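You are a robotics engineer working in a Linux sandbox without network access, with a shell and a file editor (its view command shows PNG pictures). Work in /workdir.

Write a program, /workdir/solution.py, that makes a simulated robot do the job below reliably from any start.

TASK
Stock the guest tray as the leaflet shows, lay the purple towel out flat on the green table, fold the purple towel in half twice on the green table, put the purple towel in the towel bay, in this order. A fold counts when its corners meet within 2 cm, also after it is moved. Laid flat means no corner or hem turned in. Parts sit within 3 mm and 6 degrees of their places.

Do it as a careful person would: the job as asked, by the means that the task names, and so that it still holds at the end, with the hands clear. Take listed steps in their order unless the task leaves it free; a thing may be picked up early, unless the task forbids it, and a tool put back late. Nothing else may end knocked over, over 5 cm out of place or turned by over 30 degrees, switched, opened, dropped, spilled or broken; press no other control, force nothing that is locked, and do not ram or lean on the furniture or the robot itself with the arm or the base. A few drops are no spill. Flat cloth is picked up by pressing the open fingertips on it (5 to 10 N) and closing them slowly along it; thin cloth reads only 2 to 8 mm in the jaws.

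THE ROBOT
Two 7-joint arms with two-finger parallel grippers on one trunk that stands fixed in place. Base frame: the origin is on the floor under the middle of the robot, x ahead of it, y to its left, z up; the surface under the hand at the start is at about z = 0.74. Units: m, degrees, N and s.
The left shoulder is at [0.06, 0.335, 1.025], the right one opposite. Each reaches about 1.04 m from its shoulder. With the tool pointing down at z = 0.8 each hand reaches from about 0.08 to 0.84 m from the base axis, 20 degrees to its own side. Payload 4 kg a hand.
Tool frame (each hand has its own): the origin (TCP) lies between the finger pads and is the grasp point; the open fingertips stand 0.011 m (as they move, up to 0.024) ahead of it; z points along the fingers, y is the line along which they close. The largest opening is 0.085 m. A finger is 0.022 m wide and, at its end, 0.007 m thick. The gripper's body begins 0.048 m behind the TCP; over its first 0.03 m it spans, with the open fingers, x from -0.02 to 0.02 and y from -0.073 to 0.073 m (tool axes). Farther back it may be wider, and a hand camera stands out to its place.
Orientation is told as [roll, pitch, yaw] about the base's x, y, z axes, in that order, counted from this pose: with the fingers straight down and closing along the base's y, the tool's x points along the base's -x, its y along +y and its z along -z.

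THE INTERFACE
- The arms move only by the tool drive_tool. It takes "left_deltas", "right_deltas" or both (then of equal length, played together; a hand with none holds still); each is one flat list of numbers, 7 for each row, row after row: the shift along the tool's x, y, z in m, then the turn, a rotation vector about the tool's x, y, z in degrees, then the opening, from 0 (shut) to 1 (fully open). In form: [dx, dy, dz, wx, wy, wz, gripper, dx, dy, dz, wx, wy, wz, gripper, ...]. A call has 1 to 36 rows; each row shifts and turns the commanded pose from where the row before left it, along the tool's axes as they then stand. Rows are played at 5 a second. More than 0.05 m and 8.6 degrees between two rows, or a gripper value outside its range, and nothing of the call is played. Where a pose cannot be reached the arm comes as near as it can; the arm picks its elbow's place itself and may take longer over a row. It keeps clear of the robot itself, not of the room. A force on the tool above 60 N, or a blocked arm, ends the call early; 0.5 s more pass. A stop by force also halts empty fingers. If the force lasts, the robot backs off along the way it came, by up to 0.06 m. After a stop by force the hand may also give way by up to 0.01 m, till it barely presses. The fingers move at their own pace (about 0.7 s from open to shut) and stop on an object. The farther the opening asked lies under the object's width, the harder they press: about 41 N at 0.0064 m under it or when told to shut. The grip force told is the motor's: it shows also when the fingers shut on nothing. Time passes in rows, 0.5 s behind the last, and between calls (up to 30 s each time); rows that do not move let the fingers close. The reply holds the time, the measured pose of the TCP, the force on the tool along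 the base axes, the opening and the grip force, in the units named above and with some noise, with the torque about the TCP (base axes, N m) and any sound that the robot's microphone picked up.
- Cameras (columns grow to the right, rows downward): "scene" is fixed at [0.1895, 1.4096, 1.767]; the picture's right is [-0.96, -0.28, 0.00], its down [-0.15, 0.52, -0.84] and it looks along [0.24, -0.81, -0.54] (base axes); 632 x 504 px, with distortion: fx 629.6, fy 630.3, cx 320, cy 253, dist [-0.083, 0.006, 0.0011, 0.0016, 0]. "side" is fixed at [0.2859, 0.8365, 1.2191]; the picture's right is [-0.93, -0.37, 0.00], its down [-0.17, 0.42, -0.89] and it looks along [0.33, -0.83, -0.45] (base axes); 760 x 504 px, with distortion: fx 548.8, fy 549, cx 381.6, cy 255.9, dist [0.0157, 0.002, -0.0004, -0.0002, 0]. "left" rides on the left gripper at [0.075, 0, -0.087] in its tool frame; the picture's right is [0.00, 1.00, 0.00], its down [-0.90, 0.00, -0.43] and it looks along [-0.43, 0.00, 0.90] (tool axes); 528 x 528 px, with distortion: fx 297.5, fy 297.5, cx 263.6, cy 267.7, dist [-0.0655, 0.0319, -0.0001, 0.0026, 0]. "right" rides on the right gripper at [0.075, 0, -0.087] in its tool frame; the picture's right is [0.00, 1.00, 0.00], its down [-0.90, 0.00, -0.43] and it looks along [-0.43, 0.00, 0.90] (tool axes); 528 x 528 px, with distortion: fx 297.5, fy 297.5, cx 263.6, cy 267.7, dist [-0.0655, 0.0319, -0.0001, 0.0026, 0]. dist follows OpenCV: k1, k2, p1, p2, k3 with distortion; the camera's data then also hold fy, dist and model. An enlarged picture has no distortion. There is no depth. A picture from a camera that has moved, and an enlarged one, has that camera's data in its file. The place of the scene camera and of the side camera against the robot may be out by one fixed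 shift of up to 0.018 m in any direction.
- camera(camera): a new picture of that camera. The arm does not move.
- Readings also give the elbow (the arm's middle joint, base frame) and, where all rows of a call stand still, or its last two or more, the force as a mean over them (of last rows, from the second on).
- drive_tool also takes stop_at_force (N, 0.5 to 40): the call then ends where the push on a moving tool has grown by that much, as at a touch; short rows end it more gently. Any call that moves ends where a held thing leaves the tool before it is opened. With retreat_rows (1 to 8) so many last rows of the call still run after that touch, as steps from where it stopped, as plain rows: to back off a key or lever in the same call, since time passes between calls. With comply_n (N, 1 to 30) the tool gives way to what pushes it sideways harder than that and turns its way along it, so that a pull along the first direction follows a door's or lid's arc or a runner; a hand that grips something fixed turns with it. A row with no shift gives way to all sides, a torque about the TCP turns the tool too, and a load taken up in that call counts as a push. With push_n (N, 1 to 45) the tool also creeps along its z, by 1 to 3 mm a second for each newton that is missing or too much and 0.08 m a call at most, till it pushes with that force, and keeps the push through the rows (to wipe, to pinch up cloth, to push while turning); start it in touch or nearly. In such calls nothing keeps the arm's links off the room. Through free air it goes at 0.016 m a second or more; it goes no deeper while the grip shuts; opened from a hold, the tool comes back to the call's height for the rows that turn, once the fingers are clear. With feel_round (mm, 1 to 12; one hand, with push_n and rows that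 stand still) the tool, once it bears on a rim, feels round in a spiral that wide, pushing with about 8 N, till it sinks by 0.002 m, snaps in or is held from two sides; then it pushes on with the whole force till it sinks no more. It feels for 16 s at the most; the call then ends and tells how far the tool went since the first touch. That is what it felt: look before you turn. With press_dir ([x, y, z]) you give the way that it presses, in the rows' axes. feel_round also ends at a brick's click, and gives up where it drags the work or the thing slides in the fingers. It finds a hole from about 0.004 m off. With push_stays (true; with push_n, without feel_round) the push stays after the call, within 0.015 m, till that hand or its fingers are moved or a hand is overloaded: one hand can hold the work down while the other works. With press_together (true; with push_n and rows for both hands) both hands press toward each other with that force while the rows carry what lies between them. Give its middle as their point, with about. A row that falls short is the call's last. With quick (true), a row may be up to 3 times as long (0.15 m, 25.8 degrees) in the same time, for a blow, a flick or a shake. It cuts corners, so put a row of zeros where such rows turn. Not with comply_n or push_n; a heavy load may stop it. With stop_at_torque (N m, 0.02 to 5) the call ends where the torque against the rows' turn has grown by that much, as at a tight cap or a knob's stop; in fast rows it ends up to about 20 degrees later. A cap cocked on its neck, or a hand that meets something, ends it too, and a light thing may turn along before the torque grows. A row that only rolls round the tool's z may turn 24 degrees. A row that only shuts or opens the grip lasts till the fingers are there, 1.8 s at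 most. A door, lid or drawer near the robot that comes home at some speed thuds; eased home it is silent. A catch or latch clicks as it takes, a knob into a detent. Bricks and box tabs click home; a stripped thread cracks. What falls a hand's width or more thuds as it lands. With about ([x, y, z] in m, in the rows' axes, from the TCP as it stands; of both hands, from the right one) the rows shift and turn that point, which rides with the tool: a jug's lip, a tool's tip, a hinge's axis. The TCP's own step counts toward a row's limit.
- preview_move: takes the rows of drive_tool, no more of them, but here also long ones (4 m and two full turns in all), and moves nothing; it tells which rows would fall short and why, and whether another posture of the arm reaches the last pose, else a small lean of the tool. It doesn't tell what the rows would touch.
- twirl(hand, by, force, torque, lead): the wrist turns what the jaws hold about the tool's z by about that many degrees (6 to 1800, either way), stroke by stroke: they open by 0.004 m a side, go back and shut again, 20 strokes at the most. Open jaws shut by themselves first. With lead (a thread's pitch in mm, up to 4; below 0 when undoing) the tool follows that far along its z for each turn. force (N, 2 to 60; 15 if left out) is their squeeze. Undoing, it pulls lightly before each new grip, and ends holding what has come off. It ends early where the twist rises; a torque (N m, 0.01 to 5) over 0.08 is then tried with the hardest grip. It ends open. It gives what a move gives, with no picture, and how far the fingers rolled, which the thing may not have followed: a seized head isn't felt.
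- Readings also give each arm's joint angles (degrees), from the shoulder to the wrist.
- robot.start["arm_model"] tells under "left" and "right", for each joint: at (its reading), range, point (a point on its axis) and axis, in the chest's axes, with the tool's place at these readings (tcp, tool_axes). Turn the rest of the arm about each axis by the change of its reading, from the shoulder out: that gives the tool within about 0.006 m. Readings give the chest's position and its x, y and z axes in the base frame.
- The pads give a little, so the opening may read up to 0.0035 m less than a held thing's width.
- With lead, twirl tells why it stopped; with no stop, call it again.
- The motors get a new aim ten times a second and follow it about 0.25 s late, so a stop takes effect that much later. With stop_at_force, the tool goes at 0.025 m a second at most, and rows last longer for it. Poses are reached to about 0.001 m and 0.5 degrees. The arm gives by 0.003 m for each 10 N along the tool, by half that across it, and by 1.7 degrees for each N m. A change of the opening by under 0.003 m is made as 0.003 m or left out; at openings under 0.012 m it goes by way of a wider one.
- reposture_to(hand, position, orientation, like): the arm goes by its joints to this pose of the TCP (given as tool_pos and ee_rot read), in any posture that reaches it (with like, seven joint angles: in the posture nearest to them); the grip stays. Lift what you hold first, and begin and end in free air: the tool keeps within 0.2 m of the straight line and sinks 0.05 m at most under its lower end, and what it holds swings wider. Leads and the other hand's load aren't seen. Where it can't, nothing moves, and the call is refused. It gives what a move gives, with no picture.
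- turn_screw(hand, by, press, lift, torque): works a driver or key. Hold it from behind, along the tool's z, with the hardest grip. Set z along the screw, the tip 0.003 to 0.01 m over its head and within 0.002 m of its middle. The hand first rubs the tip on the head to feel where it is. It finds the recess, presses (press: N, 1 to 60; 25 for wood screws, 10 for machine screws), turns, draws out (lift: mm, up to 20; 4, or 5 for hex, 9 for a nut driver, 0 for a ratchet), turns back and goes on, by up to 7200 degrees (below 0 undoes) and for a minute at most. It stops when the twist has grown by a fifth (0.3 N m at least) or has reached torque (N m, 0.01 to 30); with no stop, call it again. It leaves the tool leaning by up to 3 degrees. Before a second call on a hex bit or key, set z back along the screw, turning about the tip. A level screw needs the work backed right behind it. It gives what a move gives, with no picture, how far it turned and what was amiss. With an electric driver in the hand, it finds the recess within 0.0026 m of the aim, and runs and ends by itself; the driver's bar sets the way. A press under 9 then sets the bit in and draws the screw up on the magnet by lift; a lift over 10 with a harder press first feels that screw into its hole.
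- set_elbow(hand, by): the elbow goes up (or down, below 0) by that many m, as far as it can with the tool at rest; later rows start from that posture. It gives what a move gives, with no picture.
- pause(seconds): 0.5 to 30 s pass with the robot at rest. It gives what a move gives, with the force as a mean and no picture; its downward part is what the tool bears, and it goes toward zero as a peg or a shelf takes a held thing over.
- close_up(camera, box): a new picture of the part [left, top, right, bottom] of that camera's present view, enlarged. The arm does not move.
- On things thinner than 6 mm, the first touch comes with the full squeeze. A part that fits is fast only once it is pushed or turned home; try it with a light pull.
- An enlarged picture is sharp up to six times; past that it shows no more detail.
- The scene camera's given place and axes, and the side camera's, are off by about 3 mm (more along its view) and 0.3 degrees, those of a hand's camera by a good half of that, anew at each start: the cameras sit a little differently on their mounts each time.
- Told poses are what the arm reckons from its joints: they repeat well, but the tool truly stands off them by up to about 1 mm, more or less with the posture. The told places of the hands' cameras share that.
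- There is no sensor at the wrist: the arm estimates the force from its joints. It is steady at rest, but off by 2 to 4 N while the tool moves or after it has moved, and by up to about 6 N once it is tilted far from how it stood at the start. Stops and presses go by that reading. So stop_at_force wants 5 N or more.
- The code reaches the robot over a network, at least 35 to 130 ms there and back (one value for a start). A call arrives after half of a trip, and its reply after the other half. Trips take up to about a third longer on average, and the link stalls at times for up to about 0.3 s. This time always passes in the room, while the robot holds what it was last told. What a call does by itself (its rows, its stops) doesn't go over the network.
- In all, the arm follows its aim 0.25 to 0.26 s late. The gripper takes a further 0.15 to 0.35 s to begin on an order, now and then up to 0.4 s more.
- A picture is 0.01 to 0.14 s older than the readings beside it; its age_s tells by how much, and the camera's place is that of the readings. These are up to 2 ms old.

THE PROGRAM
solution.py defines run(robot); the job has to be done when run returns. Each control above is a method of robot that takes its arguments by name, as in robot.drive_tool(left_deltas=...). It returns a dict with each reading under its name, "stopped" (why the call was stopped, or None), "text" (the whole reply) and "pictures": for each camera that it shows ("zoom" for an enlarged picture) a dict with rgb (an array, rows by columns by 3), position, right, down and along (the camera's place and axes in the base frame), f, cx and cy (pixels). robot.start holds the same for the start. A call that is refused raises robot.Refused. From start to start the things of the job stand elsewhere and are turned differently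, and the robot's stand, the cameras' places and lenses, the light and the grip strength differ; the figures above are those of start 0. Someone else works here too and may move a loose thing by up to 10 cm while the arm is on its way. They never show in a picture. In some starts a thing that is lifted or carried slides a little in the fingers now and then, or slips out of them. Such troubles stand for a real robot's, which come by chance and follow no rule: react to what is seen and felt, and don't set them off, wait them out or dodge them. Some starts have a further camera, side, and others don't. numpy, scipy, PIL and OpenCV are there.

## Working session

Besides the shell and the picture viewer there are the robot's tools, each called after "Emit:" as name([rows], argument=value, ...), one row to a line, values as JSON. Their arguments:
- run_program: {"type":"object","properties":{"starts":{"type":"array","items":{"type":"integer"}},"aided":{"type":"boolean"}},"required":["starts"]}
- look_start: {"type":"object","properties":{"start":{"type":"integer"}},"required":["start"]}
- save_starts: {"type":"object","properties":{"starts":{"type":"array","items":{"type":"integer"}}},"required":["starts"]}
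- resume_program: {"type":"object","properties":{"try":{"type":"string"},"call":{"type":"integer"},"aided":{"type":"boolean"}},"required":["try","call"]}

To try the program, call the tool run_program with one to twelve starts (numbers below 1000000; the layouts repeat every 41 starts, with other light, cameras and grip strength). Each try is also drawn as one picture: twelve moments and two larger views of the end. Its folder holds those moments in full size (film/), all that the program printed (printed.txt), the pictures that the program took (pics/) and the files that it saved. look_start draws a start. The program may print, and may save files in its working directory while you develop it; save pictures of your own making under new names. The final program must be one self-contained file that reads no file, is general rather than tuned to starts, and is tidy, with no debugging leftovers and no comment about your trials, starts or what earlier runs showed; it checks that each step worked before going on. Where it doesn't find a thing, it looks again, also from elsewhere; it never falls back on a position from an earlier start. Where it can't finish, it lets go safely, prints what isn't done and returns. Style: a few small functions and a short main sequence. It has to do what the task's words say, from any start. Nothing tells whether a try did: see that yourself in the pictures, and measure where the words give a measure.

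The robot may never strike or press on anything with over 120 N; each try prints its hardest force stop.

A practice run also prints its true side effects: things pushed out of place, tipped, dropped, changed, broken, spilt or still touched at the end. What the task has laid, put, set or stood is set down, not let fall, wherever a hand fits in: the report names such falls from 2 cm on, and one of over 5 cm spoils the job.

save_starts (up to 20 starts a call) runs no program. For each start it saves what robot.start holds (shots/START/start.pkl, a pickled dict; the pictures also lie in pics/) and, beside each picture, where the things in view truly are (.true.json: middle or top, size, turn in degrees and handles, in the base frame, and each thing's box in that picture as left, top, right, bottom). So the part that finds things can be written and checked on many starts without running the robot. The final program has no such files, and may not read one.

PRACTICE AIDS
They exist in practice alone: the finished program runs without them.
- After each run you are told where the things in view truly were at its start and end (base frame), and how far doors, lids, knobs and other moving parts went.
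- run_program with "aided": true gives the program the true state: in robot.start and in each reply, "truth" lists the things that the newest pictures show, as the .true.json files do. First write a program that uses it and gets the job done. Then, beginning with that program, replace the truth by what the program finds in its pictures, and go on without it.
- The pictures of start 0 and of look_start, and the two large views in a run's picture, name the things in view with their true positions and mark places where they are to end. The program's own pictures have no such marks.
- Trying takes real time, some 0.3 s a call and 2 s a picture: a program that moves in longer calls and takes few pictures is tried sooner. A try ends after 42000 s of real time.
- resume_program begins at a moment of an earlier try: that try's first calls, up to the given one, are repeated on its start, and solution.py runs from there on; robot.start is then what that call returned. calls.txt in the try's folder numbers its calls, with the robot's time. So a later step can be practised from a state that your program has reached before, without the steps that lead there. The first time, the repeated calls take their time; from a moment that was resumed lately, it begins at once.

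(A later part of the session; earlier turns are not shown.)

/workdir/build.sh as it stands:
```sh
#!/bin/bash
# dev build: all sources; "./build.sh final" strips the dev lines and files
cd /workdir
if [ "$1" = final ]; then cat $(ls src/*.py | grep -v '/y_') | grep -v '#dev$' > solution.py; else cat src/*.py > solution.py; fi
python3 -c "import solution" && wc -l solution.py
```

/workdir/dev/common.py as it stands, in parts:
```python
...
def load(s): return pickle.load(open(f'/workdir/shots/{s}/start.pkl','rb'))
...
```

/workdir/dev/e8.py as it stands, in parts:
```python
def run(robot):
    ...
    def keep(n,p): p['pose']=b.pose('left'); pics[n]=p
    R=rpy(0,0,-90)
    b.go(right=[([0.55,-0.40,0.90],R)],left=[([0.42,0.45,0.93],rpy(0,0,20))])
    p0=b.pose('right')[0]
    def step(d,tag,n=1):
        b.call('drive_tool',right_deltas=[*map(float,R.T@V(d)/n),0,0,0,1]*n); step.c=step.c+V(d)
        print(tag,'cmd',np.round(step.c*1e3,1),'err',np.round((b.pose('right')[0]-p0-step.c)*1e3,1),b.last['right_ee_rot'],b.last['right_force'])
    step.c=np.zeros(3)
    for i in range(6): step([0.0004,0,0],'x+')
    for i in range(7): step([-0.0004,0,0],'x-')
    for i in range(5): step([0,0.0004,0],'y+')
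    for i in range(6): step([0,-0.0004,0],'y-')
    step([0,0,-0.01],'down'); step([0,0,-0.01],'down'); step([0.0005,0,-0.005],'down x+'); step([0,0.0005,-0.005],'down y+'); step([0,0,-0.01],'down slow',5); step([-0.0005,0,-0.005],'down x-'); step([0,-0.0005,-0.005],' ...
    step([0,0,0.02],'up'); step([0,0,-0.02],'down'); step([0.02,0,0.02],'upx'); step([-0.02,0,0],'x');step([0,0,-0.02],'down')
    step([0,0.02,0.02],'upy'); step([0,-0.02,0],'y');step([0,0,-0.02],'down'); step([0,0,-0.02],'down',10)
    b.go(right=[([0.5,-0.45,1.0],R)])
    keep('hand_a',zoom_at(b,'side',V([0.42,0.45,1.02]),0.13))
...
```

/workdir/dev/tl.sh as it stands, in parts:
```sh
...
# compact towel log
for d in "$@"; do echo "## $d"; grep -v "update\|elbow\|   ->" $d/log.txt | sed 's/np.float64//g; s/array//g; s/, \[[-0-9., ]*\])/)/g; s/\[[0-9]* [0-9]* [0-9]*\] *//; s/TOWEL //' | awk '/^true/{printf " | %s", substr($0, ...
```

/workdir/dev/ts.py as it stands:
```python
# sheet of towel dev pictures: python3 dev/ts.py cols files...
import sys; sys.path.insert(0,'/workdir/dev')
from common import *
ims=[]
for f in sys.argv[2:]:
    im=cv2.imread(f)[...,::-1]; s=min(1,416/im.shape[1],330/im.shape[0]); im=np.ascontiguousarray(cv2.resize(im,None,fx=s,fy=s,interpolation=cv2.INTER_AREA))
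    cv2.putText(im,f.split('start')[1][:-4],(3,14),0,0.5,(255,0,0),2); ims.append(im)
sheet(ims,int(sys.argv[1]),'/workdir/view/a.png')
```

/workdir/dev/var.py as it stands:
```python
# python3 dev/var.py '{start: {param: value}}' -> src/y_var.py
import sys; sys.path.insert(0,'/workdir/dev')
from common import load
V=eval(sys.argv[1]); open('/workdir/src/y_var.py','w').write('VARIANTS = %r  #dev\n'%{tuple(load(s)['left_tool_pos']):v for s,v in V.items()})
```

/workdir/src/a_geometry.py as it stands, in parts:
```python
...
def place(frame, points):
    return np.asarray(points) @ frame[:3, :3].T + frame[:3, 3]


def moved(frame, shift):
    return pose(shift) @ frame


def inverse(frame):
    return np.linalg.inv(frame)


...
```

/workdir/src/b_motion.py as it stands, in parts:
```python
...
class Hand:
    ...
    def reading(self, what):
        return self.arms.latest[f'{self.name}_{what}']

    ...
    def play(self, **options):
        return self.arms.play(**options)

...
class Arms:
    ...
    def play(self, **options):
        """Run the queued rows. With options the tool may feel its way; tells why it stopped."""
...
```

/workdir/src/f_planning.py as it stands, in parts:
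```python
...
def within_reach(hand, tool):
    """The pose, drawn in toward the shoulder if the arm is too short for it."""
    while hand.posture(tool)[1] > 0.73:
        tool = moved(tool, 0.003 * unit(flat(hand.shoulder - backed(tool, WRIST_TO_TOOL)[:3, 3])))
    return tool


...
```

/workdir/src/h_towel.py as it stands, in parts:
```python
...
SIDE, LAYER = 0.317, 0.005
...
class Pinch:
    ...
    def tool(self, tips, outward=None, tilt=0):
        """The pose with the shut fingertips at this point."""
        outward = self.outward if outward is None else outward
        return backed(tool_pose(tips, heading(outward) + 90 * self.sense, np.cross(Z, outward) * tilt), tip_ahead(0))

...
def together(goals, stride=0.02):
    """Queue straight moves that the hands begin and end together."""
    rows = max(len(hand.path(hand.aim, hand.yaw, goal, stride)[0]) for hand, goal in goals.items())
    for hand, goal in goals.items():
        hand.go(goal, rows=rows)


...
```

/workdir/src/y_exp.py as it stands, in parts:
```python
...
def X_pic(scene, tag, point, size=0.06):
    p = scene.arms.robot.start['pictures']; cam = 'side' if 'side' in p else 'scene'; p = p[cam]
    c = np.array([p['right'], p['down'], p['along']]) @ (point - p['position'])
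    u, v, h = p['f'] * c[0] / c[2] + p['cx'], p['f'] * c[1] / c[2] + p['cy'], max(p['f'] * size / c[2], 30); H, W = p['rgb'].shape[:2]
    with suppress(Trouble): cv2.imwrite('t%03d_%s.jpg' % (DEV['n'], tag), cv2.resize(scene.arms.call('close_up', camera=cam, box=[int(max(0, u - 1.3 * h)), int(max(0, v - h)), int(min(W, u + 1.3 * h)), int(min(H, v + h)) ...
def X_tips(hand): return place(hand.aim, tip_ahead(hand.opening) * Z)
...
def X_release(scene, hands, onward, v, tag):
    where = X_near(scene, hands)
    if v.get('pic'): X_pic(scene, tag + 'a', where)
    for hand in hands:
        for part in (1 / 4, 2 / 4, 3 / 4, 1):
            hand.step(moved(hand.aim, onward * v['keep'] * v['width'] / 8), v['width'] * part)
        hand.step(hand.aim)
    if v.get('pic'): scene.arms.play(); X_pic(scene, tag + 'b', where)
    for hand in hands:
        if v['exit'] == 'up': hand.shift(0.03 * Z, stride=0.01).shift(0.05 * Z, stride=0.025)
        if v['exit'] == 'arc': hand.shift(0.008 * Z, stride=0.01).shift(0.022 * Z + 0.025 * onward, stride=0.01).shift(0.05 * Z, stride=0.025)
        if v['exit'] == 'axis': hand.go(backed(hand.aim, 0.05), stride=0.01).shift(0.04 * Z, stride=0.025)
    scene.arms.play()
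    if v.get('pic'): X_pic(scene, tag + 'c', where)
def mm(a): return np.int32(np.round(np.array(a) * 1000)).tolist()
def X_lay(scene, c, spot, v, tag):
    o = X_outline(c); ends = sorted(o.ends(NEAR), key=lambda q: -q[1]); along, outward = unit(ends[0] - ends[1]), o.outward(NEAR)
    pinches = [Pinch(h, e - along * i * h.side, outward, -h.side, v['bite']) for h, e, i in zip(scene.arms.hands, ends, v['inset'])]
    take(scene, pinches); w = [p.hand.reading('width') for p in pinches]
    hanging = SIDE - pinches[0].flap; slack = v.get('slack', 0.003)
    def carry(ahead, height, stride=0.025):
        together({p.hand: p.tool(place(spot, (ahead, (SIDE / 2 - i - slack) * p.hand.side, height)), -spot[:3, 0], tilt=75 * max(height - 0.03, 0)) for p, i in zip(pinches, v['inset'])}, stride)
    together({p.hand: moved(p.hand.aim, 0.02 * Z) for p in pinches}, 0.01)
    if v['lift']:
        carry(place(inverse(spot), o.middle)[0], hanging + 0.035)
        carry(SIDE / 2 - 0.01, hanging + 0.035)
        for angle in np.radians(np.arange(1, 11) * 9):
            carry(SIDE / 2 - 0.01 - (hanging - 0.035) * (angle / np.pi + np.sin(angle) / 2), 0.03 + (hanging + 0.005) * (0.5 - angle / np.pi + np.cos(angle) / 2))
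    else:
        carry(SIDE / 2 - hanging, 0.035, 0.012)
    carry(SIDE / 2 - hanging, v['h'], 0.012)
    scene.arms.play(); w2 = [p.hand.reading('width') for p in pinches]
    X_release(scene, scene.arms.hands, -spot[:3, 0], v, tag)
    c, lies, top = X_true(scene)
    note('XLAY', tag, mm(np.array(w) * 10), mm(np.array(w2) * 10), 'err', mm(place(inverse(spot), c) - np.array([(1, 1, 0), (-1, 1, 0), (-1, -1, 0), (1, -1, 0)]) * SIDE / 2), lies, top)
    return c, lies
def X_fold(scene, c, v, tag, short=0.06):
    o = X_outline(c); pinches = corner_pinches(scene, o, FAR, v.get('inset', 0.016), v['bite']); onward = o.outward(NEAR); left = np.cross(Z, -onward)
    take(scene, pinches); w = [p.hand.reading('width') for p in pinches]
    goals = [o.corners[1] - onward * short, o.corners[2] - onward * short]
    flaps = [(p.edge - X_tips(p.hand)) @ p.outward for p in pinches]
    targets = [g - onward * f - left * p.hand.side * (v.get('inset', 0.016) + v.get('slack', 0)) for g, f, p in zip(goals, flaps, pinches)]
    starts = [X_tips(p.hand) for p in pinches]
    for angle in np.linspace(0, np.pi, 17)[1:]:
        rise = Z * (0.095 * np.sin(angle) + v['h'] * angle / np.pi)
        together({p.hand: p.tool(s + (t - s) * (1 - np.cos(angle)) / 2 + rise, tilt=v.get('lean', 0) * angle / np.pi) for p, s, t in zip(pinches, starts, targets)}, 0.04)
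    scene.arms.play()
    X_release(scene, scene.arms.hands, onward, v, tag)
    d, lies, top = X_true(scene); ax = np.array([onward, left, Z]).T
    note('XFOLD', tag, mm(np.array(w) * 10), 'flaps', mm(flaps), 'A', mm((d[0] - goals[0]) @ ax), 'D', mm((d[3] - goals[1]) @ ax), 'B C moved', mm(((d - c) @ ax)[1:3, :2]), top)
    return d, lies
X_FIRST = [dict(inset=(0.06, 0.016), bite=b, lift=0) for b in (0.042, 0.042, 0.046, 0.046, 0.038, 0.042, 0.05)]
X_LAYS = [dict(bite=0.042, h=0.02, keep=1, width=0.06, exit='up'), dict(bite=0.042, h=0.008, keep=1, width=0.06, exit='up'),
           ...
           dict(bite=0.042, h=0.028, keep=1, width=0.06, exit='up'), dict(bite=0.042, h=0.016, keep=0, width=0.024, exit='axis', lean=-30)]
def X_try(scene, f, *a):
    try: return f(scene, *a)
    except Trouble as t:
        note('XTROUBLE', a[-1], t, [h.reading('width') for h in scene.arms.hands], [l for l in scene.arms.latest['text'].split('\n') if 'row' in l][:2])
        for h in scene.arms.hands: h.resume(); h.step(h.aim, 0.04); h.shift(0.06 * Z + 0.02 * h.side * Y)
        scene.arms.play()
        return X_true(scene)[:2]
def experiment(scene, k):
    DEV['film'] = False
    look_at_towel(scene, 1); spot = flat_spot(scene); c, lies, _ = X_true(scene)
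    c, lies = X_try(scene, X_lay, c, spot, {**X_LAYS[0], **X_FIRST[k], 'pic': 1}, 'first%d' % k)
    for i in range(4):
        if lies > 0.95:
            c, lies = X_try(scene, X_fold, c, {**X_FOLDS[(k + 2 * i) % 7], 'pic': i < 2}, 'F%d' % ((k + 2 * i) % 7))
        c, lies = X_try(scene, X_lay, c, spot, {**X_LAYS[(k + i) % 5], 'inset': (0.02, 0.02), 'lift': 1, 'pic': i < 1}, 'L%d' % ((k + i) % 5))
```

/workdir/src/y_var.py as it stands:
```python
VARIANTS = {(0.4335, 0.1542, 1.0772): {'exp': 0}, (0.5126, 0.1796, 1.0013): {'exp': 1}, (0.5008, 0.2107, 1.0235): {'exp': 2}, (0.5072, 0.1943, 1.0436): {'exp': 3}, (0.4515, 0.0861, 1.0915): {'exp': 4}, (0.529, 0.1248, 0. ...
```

```bash
cd /workdir; for s in 4 5 8 13 20 10 0; do echo "# $s"; grep "stopped\|XLAY\|XFOLD\|XTROU" runs/020_start$s/log.txt | sed 's/np.float64//g; s/array//g; s/, /,/g' | cut -c1-300; done
```

```text
# 4
[25 34 212] XLAY first0 [71,55] [23,55] err [[16,-25,3],[16,-1,3],[-6,3,3],[-10,-23,3]] 1.0 0.75
[35 48 366] XFOLD F0 [53,39] flaps [28,29] A [13,3,15] D [35,5,16] B C moved [[-12,2],[6,4]] 0.759
[46 69 627] XLAY L0 [60,80] [23,60] err [[-173,-53,12],[11,-13,3],[26,2,21],[-272,10,40]] 0.54 0.78
[53 88 898] XLAY L1 [60,85] [37,76] err [[-163,-43,11],[10,-6,3],[-6,3,19],[-294,8,33]] 0.51 0.773
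[60 109 1110] XLAY L2 [32,69] [28,64] err [[-29,-106,3],[4,-9,3],[30,0,18],[-247,33,19]] 0.64 0.776
[67 130 1358] XLAY L3 [39,76] [39,71] err [[-60,-55,3],[24,-2,3],[15,1,23],[-146,-46,3]] 0.66 0.777
# 5
[25 35 192] XLAY first1 [76,52] [72,52] err [[8,-22,3],[11,-4,3],[5,-1,3],[3,-13,3]] 0.98 0.75
[35 50 360] XFOLD F1 [40,40] flaps [35,35] A [6,5,16] D [27,3,18] B C moved [[-6,1],[-1,1]] 0.762
[46 71 645] XLAY L1 [52,60] [24,44] err [[-20,-151,3],[16,-10,6],[24,-1,21],[-276,9,33]] 0.62 0.782
[53 92 906] XLAY L2 [60,76] [40,72] err [[-28,-140,3],[6,-13,3],[27,-6,21],[-242,-59,8]] 0.64 0.771
[60 113 1132] XLAY L3 [40,60] [40,44] err [[-70,-29,3],[113,-5,14],[98,6,20],[-123,-27,3]] 0.69 0.76
[63 120 1175] XTROUBLE L4 the fingers missed the towel [0.0032,0.0] []
# 8
[25 35 191] XLAY first2 [60,64] [56,40] err [[-3,7,3],[-3,-7,3],[7,-2,3],[3,11,3]] 1.0 0.749
[35 50 368] XFOLD F2 [40,40] flaps [35,36] A [32,-2,16] D [-4,-5,15] B C moved [[5,-1],[-12,-4]] 0.762
[39 56 435] stopped: stopped in row 6 (left hand): the held thing left the tool; the commanded pose is now the measured one []
[39 56 435] XTROUBLE L2 stopped in row 6 (left hand): the held thing left the tool; the commanded pose is now the measured one [0.0,0.006] ['stopped in row 6 (left hand): the held thing left the tool; the commanded pose is now the measured one']
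[48 84 781] XLAY L3 [52,40] [23,40] err [[-9,-25,3],[-2,1,3],[70,15,18],[-86,-1,3]] 0.89 0.777
[55 102 1006] XLAY L4 [64,44] [60,36] err [[-63,-114,3],[11,-4,3],[-19,29,32],[-164,-15,3]] 0.6 0.782
[62 121 1171] XLAY L0 [60,48] [52,40] err [[-96,22,3],[7,-7,3],[-26,14,28],[-44,22,3]] 0.81 0.771
# 13
[25 35 185] XLAY first3 [44,44] [41,41] err [[1,8,3],[1,-5,3],[10,-1,3],[6,10,3]] 1.0 0.751
[35 51 382] XFOLD F3 [41,44] flaps [29,28] A [32,0,15] D [16,-2,15] B C moved [[0,0],[-8,-4]] 0.761
[38 57 431] XTROUBLE L3 the fingers missed the towel [0.0,0.0041] []
[47 80 757] XLAY L4 [67,63] [63,48] err [[-290,-3,18],[13,-2,3],[21,8,14],[-273,2,31]] 0.42 0.774
[54 100 1040] XLAY L0 [33,92] [30,89] err [[-305,-10,6],[117,-174,3],[-48,28,-17],[-295,-3,34]] 0.4 0.782
[59 120 1311] stopped: the left hand fell short []
[59 120 1311] XTROUBLE L1 the left hand fell short [0.0056,0.0052] []
[60 123 1344] stopped: the left hand fell short ["left hand out of reach,approached as far as the arm can: row 1 (row 1: the arm can't take that pose from this posture; short by 0.0 m and 3.0 degrees)"]
# 20
[25 33 240] XLAY first4 [47,55] [35,55] err [[12,-47,3],[13,1,4],[-1,4,3],[-43,-14,5]] 0.92 0.776
[36 53 479] XLAY L4 [80,80] [32,40] err [[-52,7,3],[17,-4,3],[6,1,3],[-25,10,4]] 0.86 0.767
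[43 73 706] XLAY L0 [65,73] [25,60] err [[-88,18,3],[19,0,10],[15,8,3],[-45,23,4]] 0.76 0.776
[50 92 947] XLAY L1 [88,65] [80,40] err [[-228,65,3],[-6,-6,33],[16,-1,3],[-71,106,4]] 0.65 0.777
[57 112 1203] XLAY L2 [80,47] [65,47] err [[-146,35,3],[9,-9,3],[30,4,4],[-62,45,4]] 0.67 0.774
# 10
[25 37 229] XLAY first5 [65,61] [25,55] err [[18,-24,3],[18,2,3],[5,6,3],[0,-13,3]] 1.0 0.751
[35 52 371] XFOLD F5 [68,68] flaps [35,34] A [20,5,15] D [31,0,16] B C moved [[-2,1],[-1,-1]] 0.758
[46 73 666] XLAY L0 [61,65] [25,47] err [[-190,-54,13],[17,-11,8],[10,4,27],[-282,6,29]] 0.53 0.776
[53 94 932] XLAY L1 [36,87] [29,76] err [[-218,-42,13],[22,4,5],[1,12,18],[-287,10,25]] 0.49 0.77
[60 115 1163] XLAY L2 [80,76] [61,72] err [[-29,-113,3],[-10,-13,3],[35,-7,31],[-242,39,19]] 0.68 0.775
[67 140 1444] XLAY L3 [40,40] [40,36] err [[-54,-20,3],[24,-1,3],[22,6,3],[-95,-20,3]] 0.72 0.77
# 0
[25 36 233] XLAY first6 [56,60] [52,56] err [[-13,6,3],[-9,-4,4],[8,9,3],[4,16,3]] 0.98 0.756
[35 58 478] XFOLD F6 [40,44] flaps [37,36] A [1,4,16] D [15,-5,19] B C moved [[-1,1],[2,-4]] 0.763
[41 76 668] stopped: the left hand fell short []
[41 76 668] XTROUBLE L1 the left hand fell short [0.004,0.006] []
[49 94 906] stopped: the left hand fell short []
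[49 94 906] XTROUBLE L2 the left hand fell short [0.0076,0.004] []
[57 111 1092] stopped: the left hand fell short []
[57 111 1092] XTROUBLE L3 the left hand fell short [0.004,0.004] []
[65 127 1288] stopped: the left hand fell short []
[65 127 1288] XTROUBLE L4 the left hand fell short [0.0064,0.0092] []
```

```bash
cd /workdir && python3 dev/ts.py 6 runs/020_start{4,5,8,13,10,0}/t03*F*.jpg
```

```text
(no output)
```

View /workdir/view/a.png

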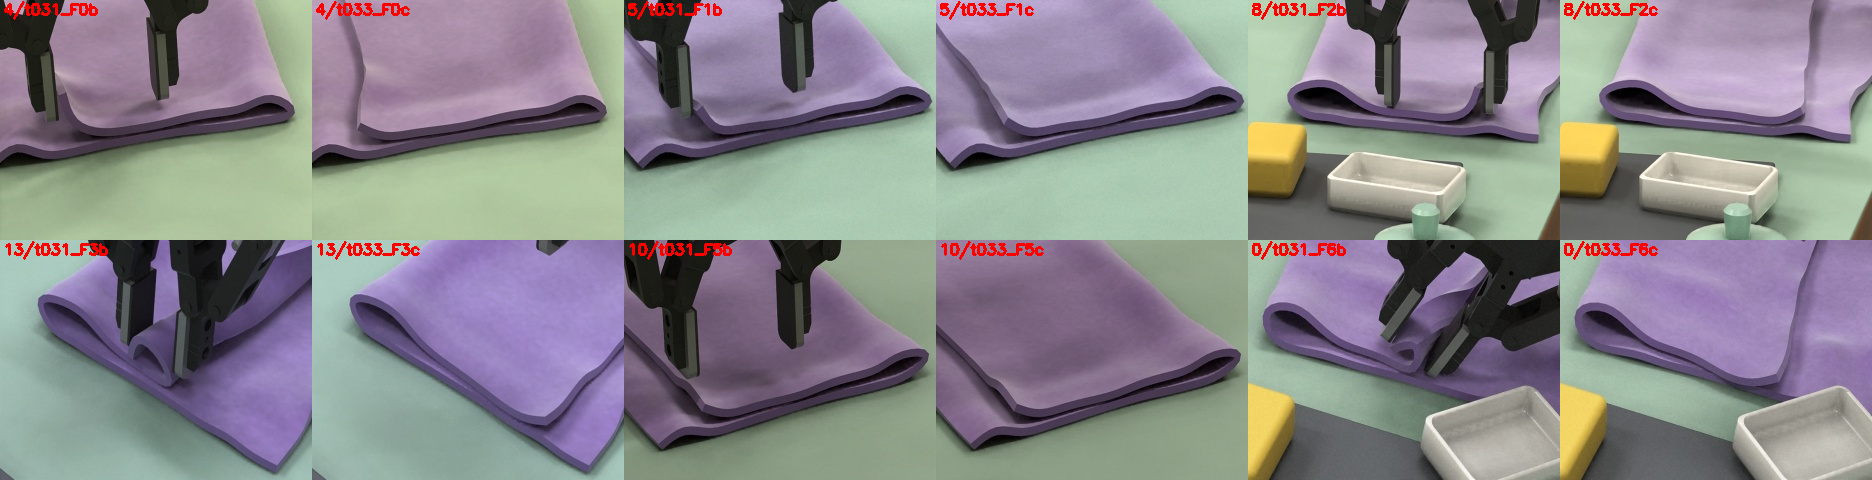

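```bash
cd /workdir && python3 - <<'E'
import cv2,glob,numpy as np
fs=[f for s in (4,5,8,13,10,0) for f in sorted(glob.glob(f'runs/020_start{s}/t*F?a.jpg'))]
ims=[cv2.resize(cv2.imread(f),None,fx=1.6,fy=1.6,interpolation=cv2.INTER_CUBIC) for f in fs]
for im,f in zip(ims,fs): cv2.putText(im,f[14:],(3,14),0,0.5,(0,0,255),2)
cv2.imwrite('view/a.png',np.vstack([np.hstack(ims[:3]),np.hstack(ims[3:6])]))
E
grep -h pinched runs/020_start4/log.txt | head -2 | sed 's/np.float64//g; s/array//g'; python3 - <<'E'
import json;print([ {k:v for k,v in t.items()} for t in json.load(open('/workdir/shots/0/pics/'+[f for f in __import__('os').listdir('/workdir/shots/0/pics') if 'scene.true' in f][0])) if 'towel' in t['name']][:1])
E
```

```text
[18 26 105] TOWEL pinched [('left', 0.0071, [-3.7, 1.8, 7.7], ([0.5371, 0.0557, 0.7669]), (0.0373), [34.5, 50.2, 8.6, 84.0, -9.5, 46.3, 74.3]), ('right', 0.0055, [-4.1, 0.1, 7.2], ([ 0.5134, -0.1572,  0.7673]), (0.0378), [19.6, 44.3, -1.7, 98.3, 2.0, 37.2, 61.2])]
[28 41 271] TOWEL pinched [('left', 0.0053, [2.4, -0.7, 6.7], ([0.6499, 0.0718, 0.7673]), (0.0275), [28.1, 60.7, 10.9, 59.2, -11.0, 60.3, 77.5]), ('right', 0.0039, [2.3, 1.0, 7.0], ([ 0.6251, -0.2102,  0.767 ]), (0.0291), [10.5, 52.9, -2.7, 77.4, 3.2, 49.3, 71.0])]Traceback (most recent call last):
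  File "<stdin>", line 1, in <module>
TypeError: string indices must be integers, not 'str'
```

View /workdir/view/a.png

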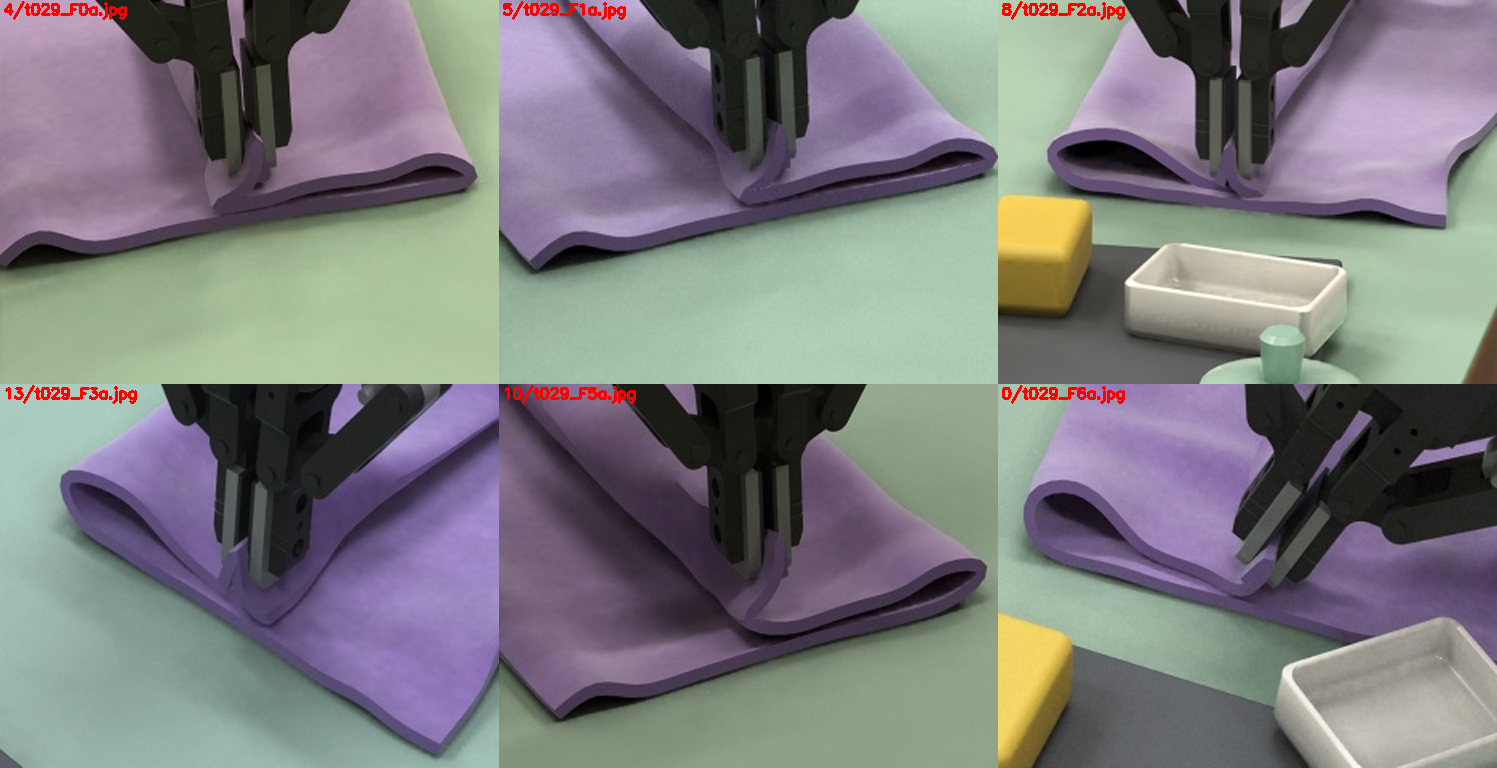

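```bash
cd /workdir && python3 - <<'E'
s=open('/workdir/src/y_exp.py').read()
a=s.index("    hanging = SIDE - pinches[0].flap;"); b=s.index("    scene.arms.play(); w2")
s=s[:a]+'''    hanging = SIDE - 0.05; slack = v.get('slack', 0.003)
    def carry(ahead, height, stride=0.025):
        together({p.hand: within_reach(p.hand, p.tool(place(spot, (ahead, (SIDE / 2 - i - slack) * p.hand.side, height)), -spot[:3, 0], tilt=90 * max(height - 0.03, 0))) for p, i in zip(pinches, v['inset'])}, stride)
    together({p.hand: moved(p.hand.aim, 0.02 * Z) for p in pinches}, 0.01)
    if v['lift']:
        carry(place(inverse(spot), o.middle)[0], hanging + 0.03)
        carry(SIDE / 2 + 0.015, hanging + 0.03)
        carry(SIDE / 2 + 0.015, hanging + 0.01)
        carry(SIDE / 2 - hanging + 0.025, 0.03, 0.02)
    carry(SIDE / 2 - hanging, 0.03, 0.012)
    carry(SIDE / 2 - hanging, v['h'], 0.012)
'''+s[b:]
s=s.replace("short=0.06","short=0.11").replace("flaps = [(p.edge - X_tips(p.hand)) @ p.outward for p in pinches]","flaps = [0.05, 0.05]").replace("0.095 * np.sin(angle)","0.08 * np.sin(angle)").replace("'flaps', mm(flaps), ","")
s=s.replace("[l for l in scene.arms.latest['text'].split('\\n') if 'row' in l][:2])","[h.reading('joint angles') for h in scene.arms.hands], [mm(h.reading('tool_pos')) for h in scene.arms.hands])")
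a=s.index('X_FIRST = '); b=s.index('def X_try')
s=s[:a]+'''X_FIRST = [dict(inset=(i, 0.016), bite=b, lift=0) for i, b in ((0.06, 0.046), (0.06, 0.05), (0.06, 0.054), (0.06, 0.048), (0.06, 0.048))]
X_LAYS = [dict(bite=0.056, h=0.02, keep=1, width=0.07, exit='up'), dict(bite=0.05, h=0.015, keep=0, width=0.05, exit='up'), dict(bite=0.062, h=0.02, keep=1, width=0.07, exit='up')]
X_FOLDS = [dict(bite=0.05, h=0.02, keep=1, width=0.07, exit='up'), dict(bite=0.056, h=0.02, keep=1, width=0.07, exit='up'), dict(bite=0.062, h=0.02, keep=1, width=0.07, exit='up'),
           dict(bite=0.056, h=0.02, keep=0, width=0.035, exit='arc'), dict(bite=0.072, h=0.02, keep=1, width=0.08, exit='up')]
'''+s[b:]
s=s.replace("for i in range(4):","for i in range(6):").replace("(k + 2 * i) % 7","(k + i) % 5").replace("X_LAYS[(k + i) % 5]","X_LAYS[(k + i) % 3]").replace("'L%d' % ((k + i) % 5)","'L%d' % ((k + i) % 3)").replace("'pic': i < 1}","'pic': 0}").replace("'pic': 1}","'pic': 0}")
s=s.replace("    if v.get('pic'): X_pic(scene, tag + 'c', where)\n","")
open('/workdir/src/y_exp.py','w').write(s)
E
python3 dev/var.py "{s: dict(exp=k) for k, s in enumerate([4,5,8,20,10])}" && ./build.sh
cat > dev/xl.sh <<'E'
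#!/bin/bash
for d in runs/$1_start*; do echo "# $d"; grep "stopped\|XLAY\|XFOLD\|XTROU\|XX" $d/log.txt | sed 's/np.float64//g; s/array//g; s/, /,/g; s/^\[[0-9]* [0-9]* [0-9]*\] //' | cut -c1-260; done
E
chmod +x dev/xl.sh
```

```text
1680 solution.py
```

Emit:
run_program(starts=[4,5,8,20,10], aided=true)

```text
start 4: the program ran to its end; ended at 239 s after 105 calls; force stops 0; side effects: none; picture: runs/021_start4/film.png
truly, at the start (base frame, m): guest tray middle [0.621, -0.445, 0.753], turned -69.0 degrees; green rinsing cup middle [0.562, 0.339, 0.784], turned -90.0 degrees; green cup lid middle [0.472, 0.338, 0.761], turned -90.0 degrees; shampoo bottle middle [0.642, 0.224, 0.79], turned -90.0 degrees; body wash bottle middle [0.572, 0.224, 0.79], turned -90.0 degrees; white soap dish middle [0.364, 0.195, 0.754], turned -160.0 degrees; yellow soap bar middle [0.492, 0.238, 0.759], turned -90.0 degrees; toothbrush box middle [0.647, 0.359, 0.827], turned -90.0 degrees; toothbrush box middle [0.647, 0.299, 0.827], turned -90.0 degrees; purple towel middle [0.604, -0.063, 0.754], its own corners [[0.746, 0.042, 0.743], [0.507, 0.121, 0.744], [0.474, -0.17, 0.743], [0.664, -0.246, 0.758]], 63% lying open; green table top [0.72, -0.05, 0.74], turned -90.0 degrees; towel bay top [0.556, -0.47, 0.745], turned -69.0 degrees; grey parts board middle [0.527, 0.283, 0.753], turned -90.0 degrees
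truly, at the end (base frame, m): guest tray middle [0.621, -0.445, 0.753], turned -69.0 degrees; green rinsing cup middle [0.562, 0.339, 0.784], turned -90.0 degrees; green cup lid middle [0.472, 0.338, 0.761], turned -90.0 degrees; shampoo bottle middle [0.642, 0.224, 0.79], turned -90.0 degrees; body wash bottle middle [0.572, 0.224, 0.79], turned -90.0 degrees; white soap dish middle [0.364, 0.195, 0.754], turned -160.0 degrees; yellow soap bar middle [0.492, 0.238, 0.759], turned -90.0 degrees; toothbrush box middle [0.647, 0.359, 0.827], turned -90.0 degrees; toothbrush box middle [0.647, 0.299, 0.827], turned -90.0 degrees; purple towel middle [0.495, -0.05, 0.743], its own corners [[0.659, 0.116, 0.743], [0.341, 0.107, 0.744], [0.343, -0.204, 0.743], [0.647, -0.208, 0.743]], 98% lying open; green table top [0.72, -0.05, 0.74], turned -90.0 degrees; towel bay top [0.556, -0.47, 0.745], turned -69.0 degrees; grey parts board middle [0.527, 0.283, 0.753], turned -90.0 degrees

start 5: the program ran to its end; ended at 230 s after 99 calls; force stops 0; side effects: none; picture: runs/021_start5/film.png
truly, at the start (base frame, m): guest tray middle [0.642, -0.515, 0.753], turned 14.0 degrees; green rinsing cup middle [0.568, 0.348, 0.784], turned -94.0 degrees; green cup lid middle [0.478, 0.355, 0.761], turned -94.0 degrees; shampoo bottle middle [0.639, 0.227, 0.79], turned -94.0 degrees; body wash bottle middle [0.569, 0.233, 0.79], turned -94.0 degrees; white soap dish middle [0.376, 0.197, 0.755], turned 112.0 degrees; yellow soap bar middle [0.491, 0.253, 0.759], turned -94.0 degrees; toothbrush box middle [0.654, 0.362, 0.827], turned -94.0 degrees; toothbrush box middle [0.65, 0.302, 0.827], turned -94.0 degrees; purple towel middle [0.581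, -0.08, 0.754], its own corners [[0.712, 0.039, 0.743], [0.466, 0.093, 0.744], [0.463, -0.199, 0.743], [0.659, -0.255, 0.758]], 63% lying open; green table top [0.72, -0.05, 0.74], turned -90.0 degrees; towel bay top [0.659, -0.583, 0.745], turned 14.0 degrees; grey parts board middle [0.529, 0.296, 0.753], turned -94.0 degrees
truly, at the end (base frame, m): guest tray middle [0.642, -0.515, 0.753], turned 14.0 degrees; green rinsing cup middle [0.568, 0.348, 0.784], turned -94.0 degrees; green cup lid middle [0.478, 0.355, 0.761], turned -94.0 degrees; shampoo bottle middle [0.639, 0.227, 0.79], turned -94.0 degrees; body wash bottle middle [0.569, 0.233, 0.79], turned -94.0 degrees; white soap dish middle [0.376, 0.197, 0.755], turned 112.0 degrees; yellow soap bar middle [0.491, 0.253, 0.759], turned -94.0 degrees; toothbrush box middle [0.654, 0.362, 0.827], turned -94.0 degrees; toothbrush box middle [0.65, 0.302, 0.827], turned -94.0 degrees; purple towel middle [0.473, -0.059, 0.745], its own corners [[0.615, 0.121, 0.743], [0.34, 0.09, 0.746], [0.361, -0.222, 0.743], [0.642, -0.2, 0.743]], 91% lying open; green table top [0.72, -0.05, 0.74], turned -90.0 degrees; towel bay top [0.659, -0.583, 0.745], turned 14.0 degrees; grey parts board middle [0.529, 0.296, 0.753], turned -94.0 degrees; dried plum tin middle [0.413, -0.24, 0.561], turned -90.0 degrees; brown carton front bottom flap middle [0.436, 0.155, 0.537], turned to 0.0 degrees (shut 90.0, open 0.0); white parts board middle [0.525, -0.24, 0.538], turned -90.0 degrees
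truly, parts that move: brown carton front bottom flap turns from 90 (shut) to 0 (open) degrees: 0 at the start, 0 to 0 on the way, 0 at the end

start 8: the program ran to its end; ended at 248 s after 105 calls; force stops 0; side effects: none; picture: runs/021_start8/film.png
truly, at the start (base frame, m): guest tray middle [0.616, -0.453, 0.753], turned -64.0 degrees; green rinsing cup middle [0.541, 0.354, 0.784], turned -84.0 degrees; green cup lid middle [0.364, 0.344, 0.761], turned -94.0 degrees; shampoo bottle middle [0.634, 0.249, 0.79], turned -84.0 degrees; body wash bottle middle [0.564, 0.241, 0.79], turned -84.0 degrees; white soap dish middle [0.398, 0.264, 0.756], turned -7.0 degrees; yellow soap bar middle [0.483, 0.247, 0.759], turned -84.0 degrees; toothbrush box middle [0.624, 0.384, 0.827], turned -84.0 degrees; toothbrush box middle [0.63, 0.324, 0.827], turned -84.0 degrees; purple towel middle [0.608, -0.024, 0.754], its own corners [[0.738, 0.095, 0.743], [0.493, 0.149, 0.744], [0.49, -0.143, 0.743], [0.687, -0.199, 0.758]], 63% lying open; green table top [0.72, -0.05, 0.74], turned -90.0 degrees; towel bay top [0.553, -0.484, 0.745], turned -64.0 degrees; grey parts board middle [0.513, 0.296, 0.753], turned -84.0 degrees; leaflet middle [0.855, 0.059, 0.873], turned -105.0 degrees
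truly, at the end (base frame, m): guest tray middle [0.616, -0.453, 0.753], turned -64.0 degrees; green rinsing cup middle [0.541, 0.354, 0.784], turned -84.0 degrees; green cup lid middle [0.364, 0.344, 0.761], turned -94.0 degrees; shampoo bottle middle [0.634, 0.249, 0.79], turned -84.0 degrees; body wash bottle middle [0.564, 0.241, 0.79], turned -84.0 degrees; white soap dish middle [0.398, 0.264, 0.756], turned -7.0 degrees; yellow soap bar middle [0.483, 0.247, 0.759], turned -84.0 degrees; toothbrush box middle [0.624, 0.384, 0.827], turned -84.0 degrees; toothbrush box middle [0.63, 0.324, 0.827], turned -84.0 degrees; purple towel middle [0.516, -0.035, 0.743], its own corners [[0.664, 0.141, 0.743], [0.35, 0.115, 0.743], [0.368, -0.196, 0.743], [0.685, -0.18, 0.743]], 100% lying open; green table top [0.72, -0.05, 0.74], turned -90.0 degrees; towel bay top [0.553, -0.484, 0.745], turned -64.0 degrees; grey parts board middle [0.513, 0.296, 0.753], turned -84.0 degrees; white parts board middle [0.525, -0.24, 0.538], turned -90.0 degrees

start 20: the program ran to its end; ended at 196 s after 84 calls; force stops 0; side effects: none; picture: runs/021_start20/film.png
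truly, at the start (base frame, m): guest tray middle [0.583, -0.528, 0.753], turned -41.0 degrees; green rinsing cup middle [0.57, 0.322, 0.784], turned -94.0 degrees; green cup lid middle [0.48, 0.329, 0.761], turned -94.0 degrees; shampoo bottle middle [0.641, 0.201, 0.79], turned -94.0 degrees; body wash bottle middle [0.407, 0.26, 0.79], turned 80.0 degrees; white soap dish middle [0.367, 0.346, 0.754], turned 115.0 degrees; yellow soap bar middle [0.369, 0.209, 0.758], turned 6.0 degrees; toothbrush box middle [0.656, 0.336, 0.827], turned -94.0 degrees; toothbrush box middle [0.652, 0.276, 0.827], turned -94.0 degrees; purple towel middle [0.548, -0.073, 0.754], its own corners [[0.697, 0.021, 0.743], [0.465, 0.117, 0.744], [0.411, -0.17, 0.743], [0.594, -0.26, 0.758]], 63% lying open; green table top [0.72, -0.1, 0.74], turned -90.0 degrees; towel bay top [0.537, -0.58, 0.745], turned -41.0 degrees; grey parts board middle [0.531, 0.27, 0.753], turned -94.0 degrees
truly, at the end (base frame, m): guest tray middle [0.583, -0.528, 0.753], turned -41.0 degrees; green rinsing cup middle [0.57, 0.322, 0.784], turned -94.0 degrees; green cup lid middle [0.48, 0.329, 0.761], turned -94.0 degrees; shampoo bottle middle [0.641, 0.201, 0.79], turned -94.0 degrees; body wash bottle middle [0.407, 0.26, 0.79], turned 80.0 degrees; white soap dish middle [0.367, 0.346, 0.754], turned 115.0 degrees; yellow soap bar middle [0.369, 0.209, 0.758], turned 6.0 degrees; toothbrush box middle [0.656, 0.336, 0.827], turned -94.0 degrees; toothbrush box middle [0.652, 0.276, 0.827], turned -94.0 degrees; purple towel middle [0.474, -0.045, 0.745], its own corners [[0.612, 0.14, 0.743], [0.364, 0.096, 0.743], [0.344, -0.211, 0.745], [0.644, -0.179, 0.743]], 90% lying open; green table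 top [0.72, -0.1, 0.74], turned -90.0 degrees; towel bay top [0.537, -0.58, 0.745], turned -41.0 degrees; grey parts board middle [0.531, 0.27, 0.753], turned -94.0 degrees

start 10: the program ran to its end; ended at 247 s after 99 calls; force stops 0; side effects: none; picture: runs/021_start10/film.png
truly, at the start (base frame, m): guest tray middle [0.731, -0.587, 0.753], turned 29.0 degrees; green rinsing cup middle [0.409, 0.241, 0.784], turned 68.0 degrees; green cup lid middle [0.501, 0.226, 0.761], turned -89.0 degrees; shampoo bottle middle [0.674, 0.116, 0.79], turned -89.0 degrees; body wash bottle middle [0.604, 0.114, 0.79], turned -89.0 degrees; white soap dish middle [0.42, 0.127, 0.756], turned -46.0 degrees; yellow soap bar middle [0.524, 0.127, 0.759], turned -89.0 degrees; toothbrush box middle [0.675, 0.251, 0.827], turned -89.0 degrees; toothbrush box middle [0.677, 0.191, 0.827], turned -89.0 degrees; purple towel middle [0.646, -0.116, 0.754], its own corners [[0.778, 0.001, 0.743], [0.534, 0.058, 0.744], [0.526, -0.233, 0.743], [0.722, -0.293, 0.758]], 63% lying open; green table top [0.77, -0.15, 0.74], turned -90.0 degrees; towel bay top [0.765, -0.649, 0.745], turned 29.0 degrees; grey parts board middle [0.557, 0.173, 0.753], turned -89.0 degrees
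truly, at the end (base frame, m): guest tray middle [0.731, -0.587, 0.753], turned 29.0 degrees; green rinsing cup middle [0.409, 0.241, 0.784], turned 68.0 degrees; green cup lid middle [0.501, 0.226, 0.761], turned -89.0 degrees; shampoo bottle middle [0.674, 0.116, 0.79], turned -89.0 degrees; body wash bottle middle [0.604, 0.114, 0.79], turned -89.0 degrees; white soap dish middle [0.42, 0.127, 0.756], turned -46.0 degrees; yellow soap bar middle [0.524, 0.127, 0.759], turned -89.0 degrees; toothbrush box middle [0.675, 0.251, 0.827], turned -89.0 degrees; toothbrush box middle [0.677, 0.191, 0.827], turned -89.0 degrees; purple towel middle [0.541, -0.13, 0.745], its own corners [[0.642, 0.071, 0.743], [0.383, -0.01, 0.747], [0.465, -0.312, 0.747], [0.735, -0.235, 0.743]], 89% lying open; green table top [0.77, -0.15, 0.74], turned -90.0 degrees; towel bay top [0.765, -0.649, 0.745], turned 29.0 degrees; grey parts board middle [0.557, 0.173, 0.753], turned -89.0 degrees
```

```bash
cd /workdir; dev/xl.sh 021
```

```text
# runs/021_start10
XLAY first4 [68,68] [40,55] err [[-7,7,3],[-2,2,3],[14,12,3],[12,17,3]] 0.98 0.751
XFOLD F4 [68,55] A [-60,6,17] D [-66,3,24] B C moved [[-2,-1],[-15,-11]] 0.776
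XLAY L1 [76,40] [40,40] err [[5,6,3],[11,-4,3],[7,6,3],[4,3,14]] 1.0 0.754
XFOLD F0 [84,76] A [7,4,19] D [12,2,9] B C moved [[-1,3],[-2,-2]] 0.759
XLAY L2 [104,47] [97,44] err [[0,-7,3],[-4,-1,3],[-15,8,3],[-20,-12,9]] 0.98 0.766
XFOLD F1 [47,80] A [23,0,21] D [11,-2,9] B C moved [[-4,1],[-7,-3]] 0.763
XLAY L0 [72,44] [44,44] err [[-6,14,3],[-5,-5,3],[-1,0,3],[-3,8,8]] 1.0 0.752
XFOLD F2 [65,80] A [39,-1,17] D [16,0,12] B C moved [[-12,4],[-4,-1]] 0.763
XLAY L1 [44,44] [44,44] err [[6,13,3],[6,-1,8],[5,5,3],[7,8,3]] 1.0 0.749
XFOLD F3 [44,84] A [32,1,16] D [4,-3,18] B C moved [[-7,4],[-8,-5]] 0.761
XLAY L2 [47,61] [44,44] err [[-22,17,3],[22,-1,3],[5,4,3],[-6,15,3]] 0.92 0.772
XLAY L0 [84,76] [84,68] err [[-50,33,3],[-2,-2,7],[27,3,7],[-11,32,3]] 0.89 0.773
# runs/021_start20
XLAY first3 [67,65] [65,60] err [[9,-43,3],[13,5,3],[9,10,3],[-47,-22,21]] 0.89 0.778
XLAY L0 [45,60] [40,40] err [[-3,3,3],[-2,-8,3],[10,-1,3],[3,4,4]] 1.0 0.752
XFOLD F4 [60,75] A [-57,2,19] D [-56,-2,23] B C moved [[-5,3],[-7,-4]] 0.782
XLAY L1 [65,73] [40,55] err [[1,22,3],[8,-5,3],[23,0,3],[22,19,3]] 1.0 0.752
XFOLD F0 [80,65] A [17,3,16] D [3,-2,19] B C moved [[-2,3],[-2,-2]] 0.761
XLAY L2 [45,65] [40,47] err [[-7,10,3],[21,-8,3],[4,0,3],[-4,5,3]] 0.97 0.764
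XFOLD F1 [45,105] A [-58,-18,18] D [12,0,19] B C moved [[-5,3],[1,-1]] 0.778
XLAY L0 [85,67] [67,65] err [[-24,21,3],[23,-1,3],[-3,5,3],[-7,17,3]] 0.92 0.773
XLAY L1 [67,80] [65,80] err [[-30,32,3],[24,-1,3],[3,4,3],[-7,29,3]] 0.92 0.773
XLAY L2 [73,65] [65,53] err [[-51,45,3],[18,1,3],[-2,11,5],[-19,43,3]] 0.9 0.771
# runs/021_start4
XLAY first0 [71,48] [28,39] err [[23,-24,3],[25,3,3],[13,3,3],[12,-14,3]] 0.99 0.751
XFOLD F0 [64,80] A [12,0,14] D [16,0,21] B C moved [[-5,1],[-2,0]] 0.761
XLAY L0 [85,76] [85,39] err [[-11,20,3],[-9,-6,3],[13,-1,3],[14,18,3]] 1.0 0.749
XFOLD F1 [85,53] A [10,4,14] D [25,-2,20] B C moved [[-4,2],[-2,-3]] 0.763
XLAY L1 [80,69] [39,39] err [[19,6,3],[20,-2,3],[23,1,3],[22,2,3]] 1.0 0.749
XFOLD F2 [97,92] A [19,-2,17] D [16,6,18] B C moved [[-5,4],[-3,-3]] 0.762
XLAY L2 [60,55] [60,53] err [[-17,22,3],[-2,-1,3],[8,0,3],[2,17,3]] 0.99 0.754
XFOLD F3 [92,80] A [23,2,15] D [18,0,21] B C moved [[1,0],[0,-1]] 0.761
XLAY L0 [76,71] [71,64] err [[-11,20,3],[-2,-4,3],[11,1,3],[2,16,3]] 0.99 0.752
XFOLD F4 [44,64] A [-52,5,18] D [-55,-1,21] B C moved [[0,1],[0,-2]] 0.769
XLAY L1 [69,69] [39,39] err [[13,8,3],[13,-4,4],[19,1,3],[5,2,3]] 0.99 0.755
XFOLD F0 [76,69] A [9,-5,22] D [0,-2,16] B C moved [[-1,1],[2,0]] 0.762
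XLAY L2 [76,76] [48,71] err [[-4,5,3],[-5,-4,4],[-3,2,3],[-16,-2,3]] 0.98 0.752
# runs/021_start5
XLAY first1 [44,52] [44,24] err [[-3,4,3],[1,-5,3],[20,-1,3],[15,12,3]] 1.0 0.753
XFOLD F1 [92,56] A [24,2,19] D [34,4,17] B C moved [[-6,1],[-7,-5]] 0.761
XLAY L1 [64,60] [40,56] err [[3,22,3],[15,0,8],[24,2,3],[25,19,3]] 0.99 0.754
XFOLD F2 [104,40] A [31,-3,14] D [-56,13,19] B C moved [[1,0],[-3,-2]] 0.781
XLAY L2 [44,76] [44,40] err [[-20,21,3],[-19,-14,3],[12,-3,3],[-31,20,3]] 0.96 0.763
XFOLD F3 [88,60] A [22,1,14] D [31,2,10] B C moved [[-2,1],[1,-1]] 0.76
XLAY L0 [104,76] [104,68] err [[-5,0,3],[-8,-2,3],[9,14,9],[-12,-5,4]] 0.98 0.761
XFOLD F4 [96,60] A [20,4,9] D [34,-9,9] B C moved [[-4,2],[12,-11]] 0.76
XLAY L1 [44,64] [44,56] err [[5,28,3],[7,-4,3],[23,2,3],[22,23,3]] 1.0 0.749
XFOLD F0 [68,40] A [13,1,17] D [0,-2,19] B C moved [[-4,3],[-1,-1]] 0.761
XLAY L2 [48,60] [48,56] err [[-21,24,3],[20,-1,3],[20,7,3],[-3,19,3]] 0.91 0.773
XLAY L0 [84,68] [84,64] err [[-48,26,3],[-6,-5,6],[15,0,3],[-21,22,3]] 0.91 0.773
# runs/021_start8
XLAY first2 [60,64] [52,56] err [[-23,18,3],[-17,-9,3],[12,1,3],[12,26,3]] 0.99 0.752
XFOLD F2 [92,68] A [16,1,24] D [45,5,16] B C moved [[-1,1],[-7,-5]] 0.764
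XLAY L2 [100,64] [96,64] err [[-9,-1,3],[-10,-4,3],[-9,1,3],[-12,-6,3]] 1.0 0.75
XFOLD F3 [75,68] A [13,-1,21] D [20,-2,17] B C moved [[-4,-1],[-9,-8]] 0.761
XLAY L0 [85,72] [44,60] err [[-15,21,3],[-11,-9,3],[9,1,3],[4,16,3]] 0.99 0.751
XFOLD F4 [68,56] A [-53,2,18] D [-61,2,26] B C moved [[0,1],[2,-2]] 0.78
XLAY L1 [44,44] [44,40] err [[5,0,3],[7,-3,3],[9,0,3],[-5,-2,14]] 0.99 0.756
XFOLD F0 [81,64] A [12,-4,19] D [6,-5,15] B C moved [[-1,1],[1,0]] 0.761
XLAY L2 [64,68] [64,64] err [[-15,7,3],[24,-4,3],[-11,0,3],[-15,1,3]] 0.98 0.773
XFOLD F1 [92,64] A [19,-4,16] D [12,-4,18] B C moved [[14,-2],[1,-8]] 0.761
XLAY L0 [88,75] [88,64] err [[0,8,3],[-1,-6,3],[8,1,3],[-2,2,3]] 1.0 0.751
XFOLD F2 [44,68] A [-37,4,15] D [-47,-4,18] B C moved [[-2,2],[-5,-5]] 0.771
XLAY L1 [48,60] [44,56] err [[1,22,3],[4,-4,3],[22,2,3],[22,18,3]] 1.0 0.75
```

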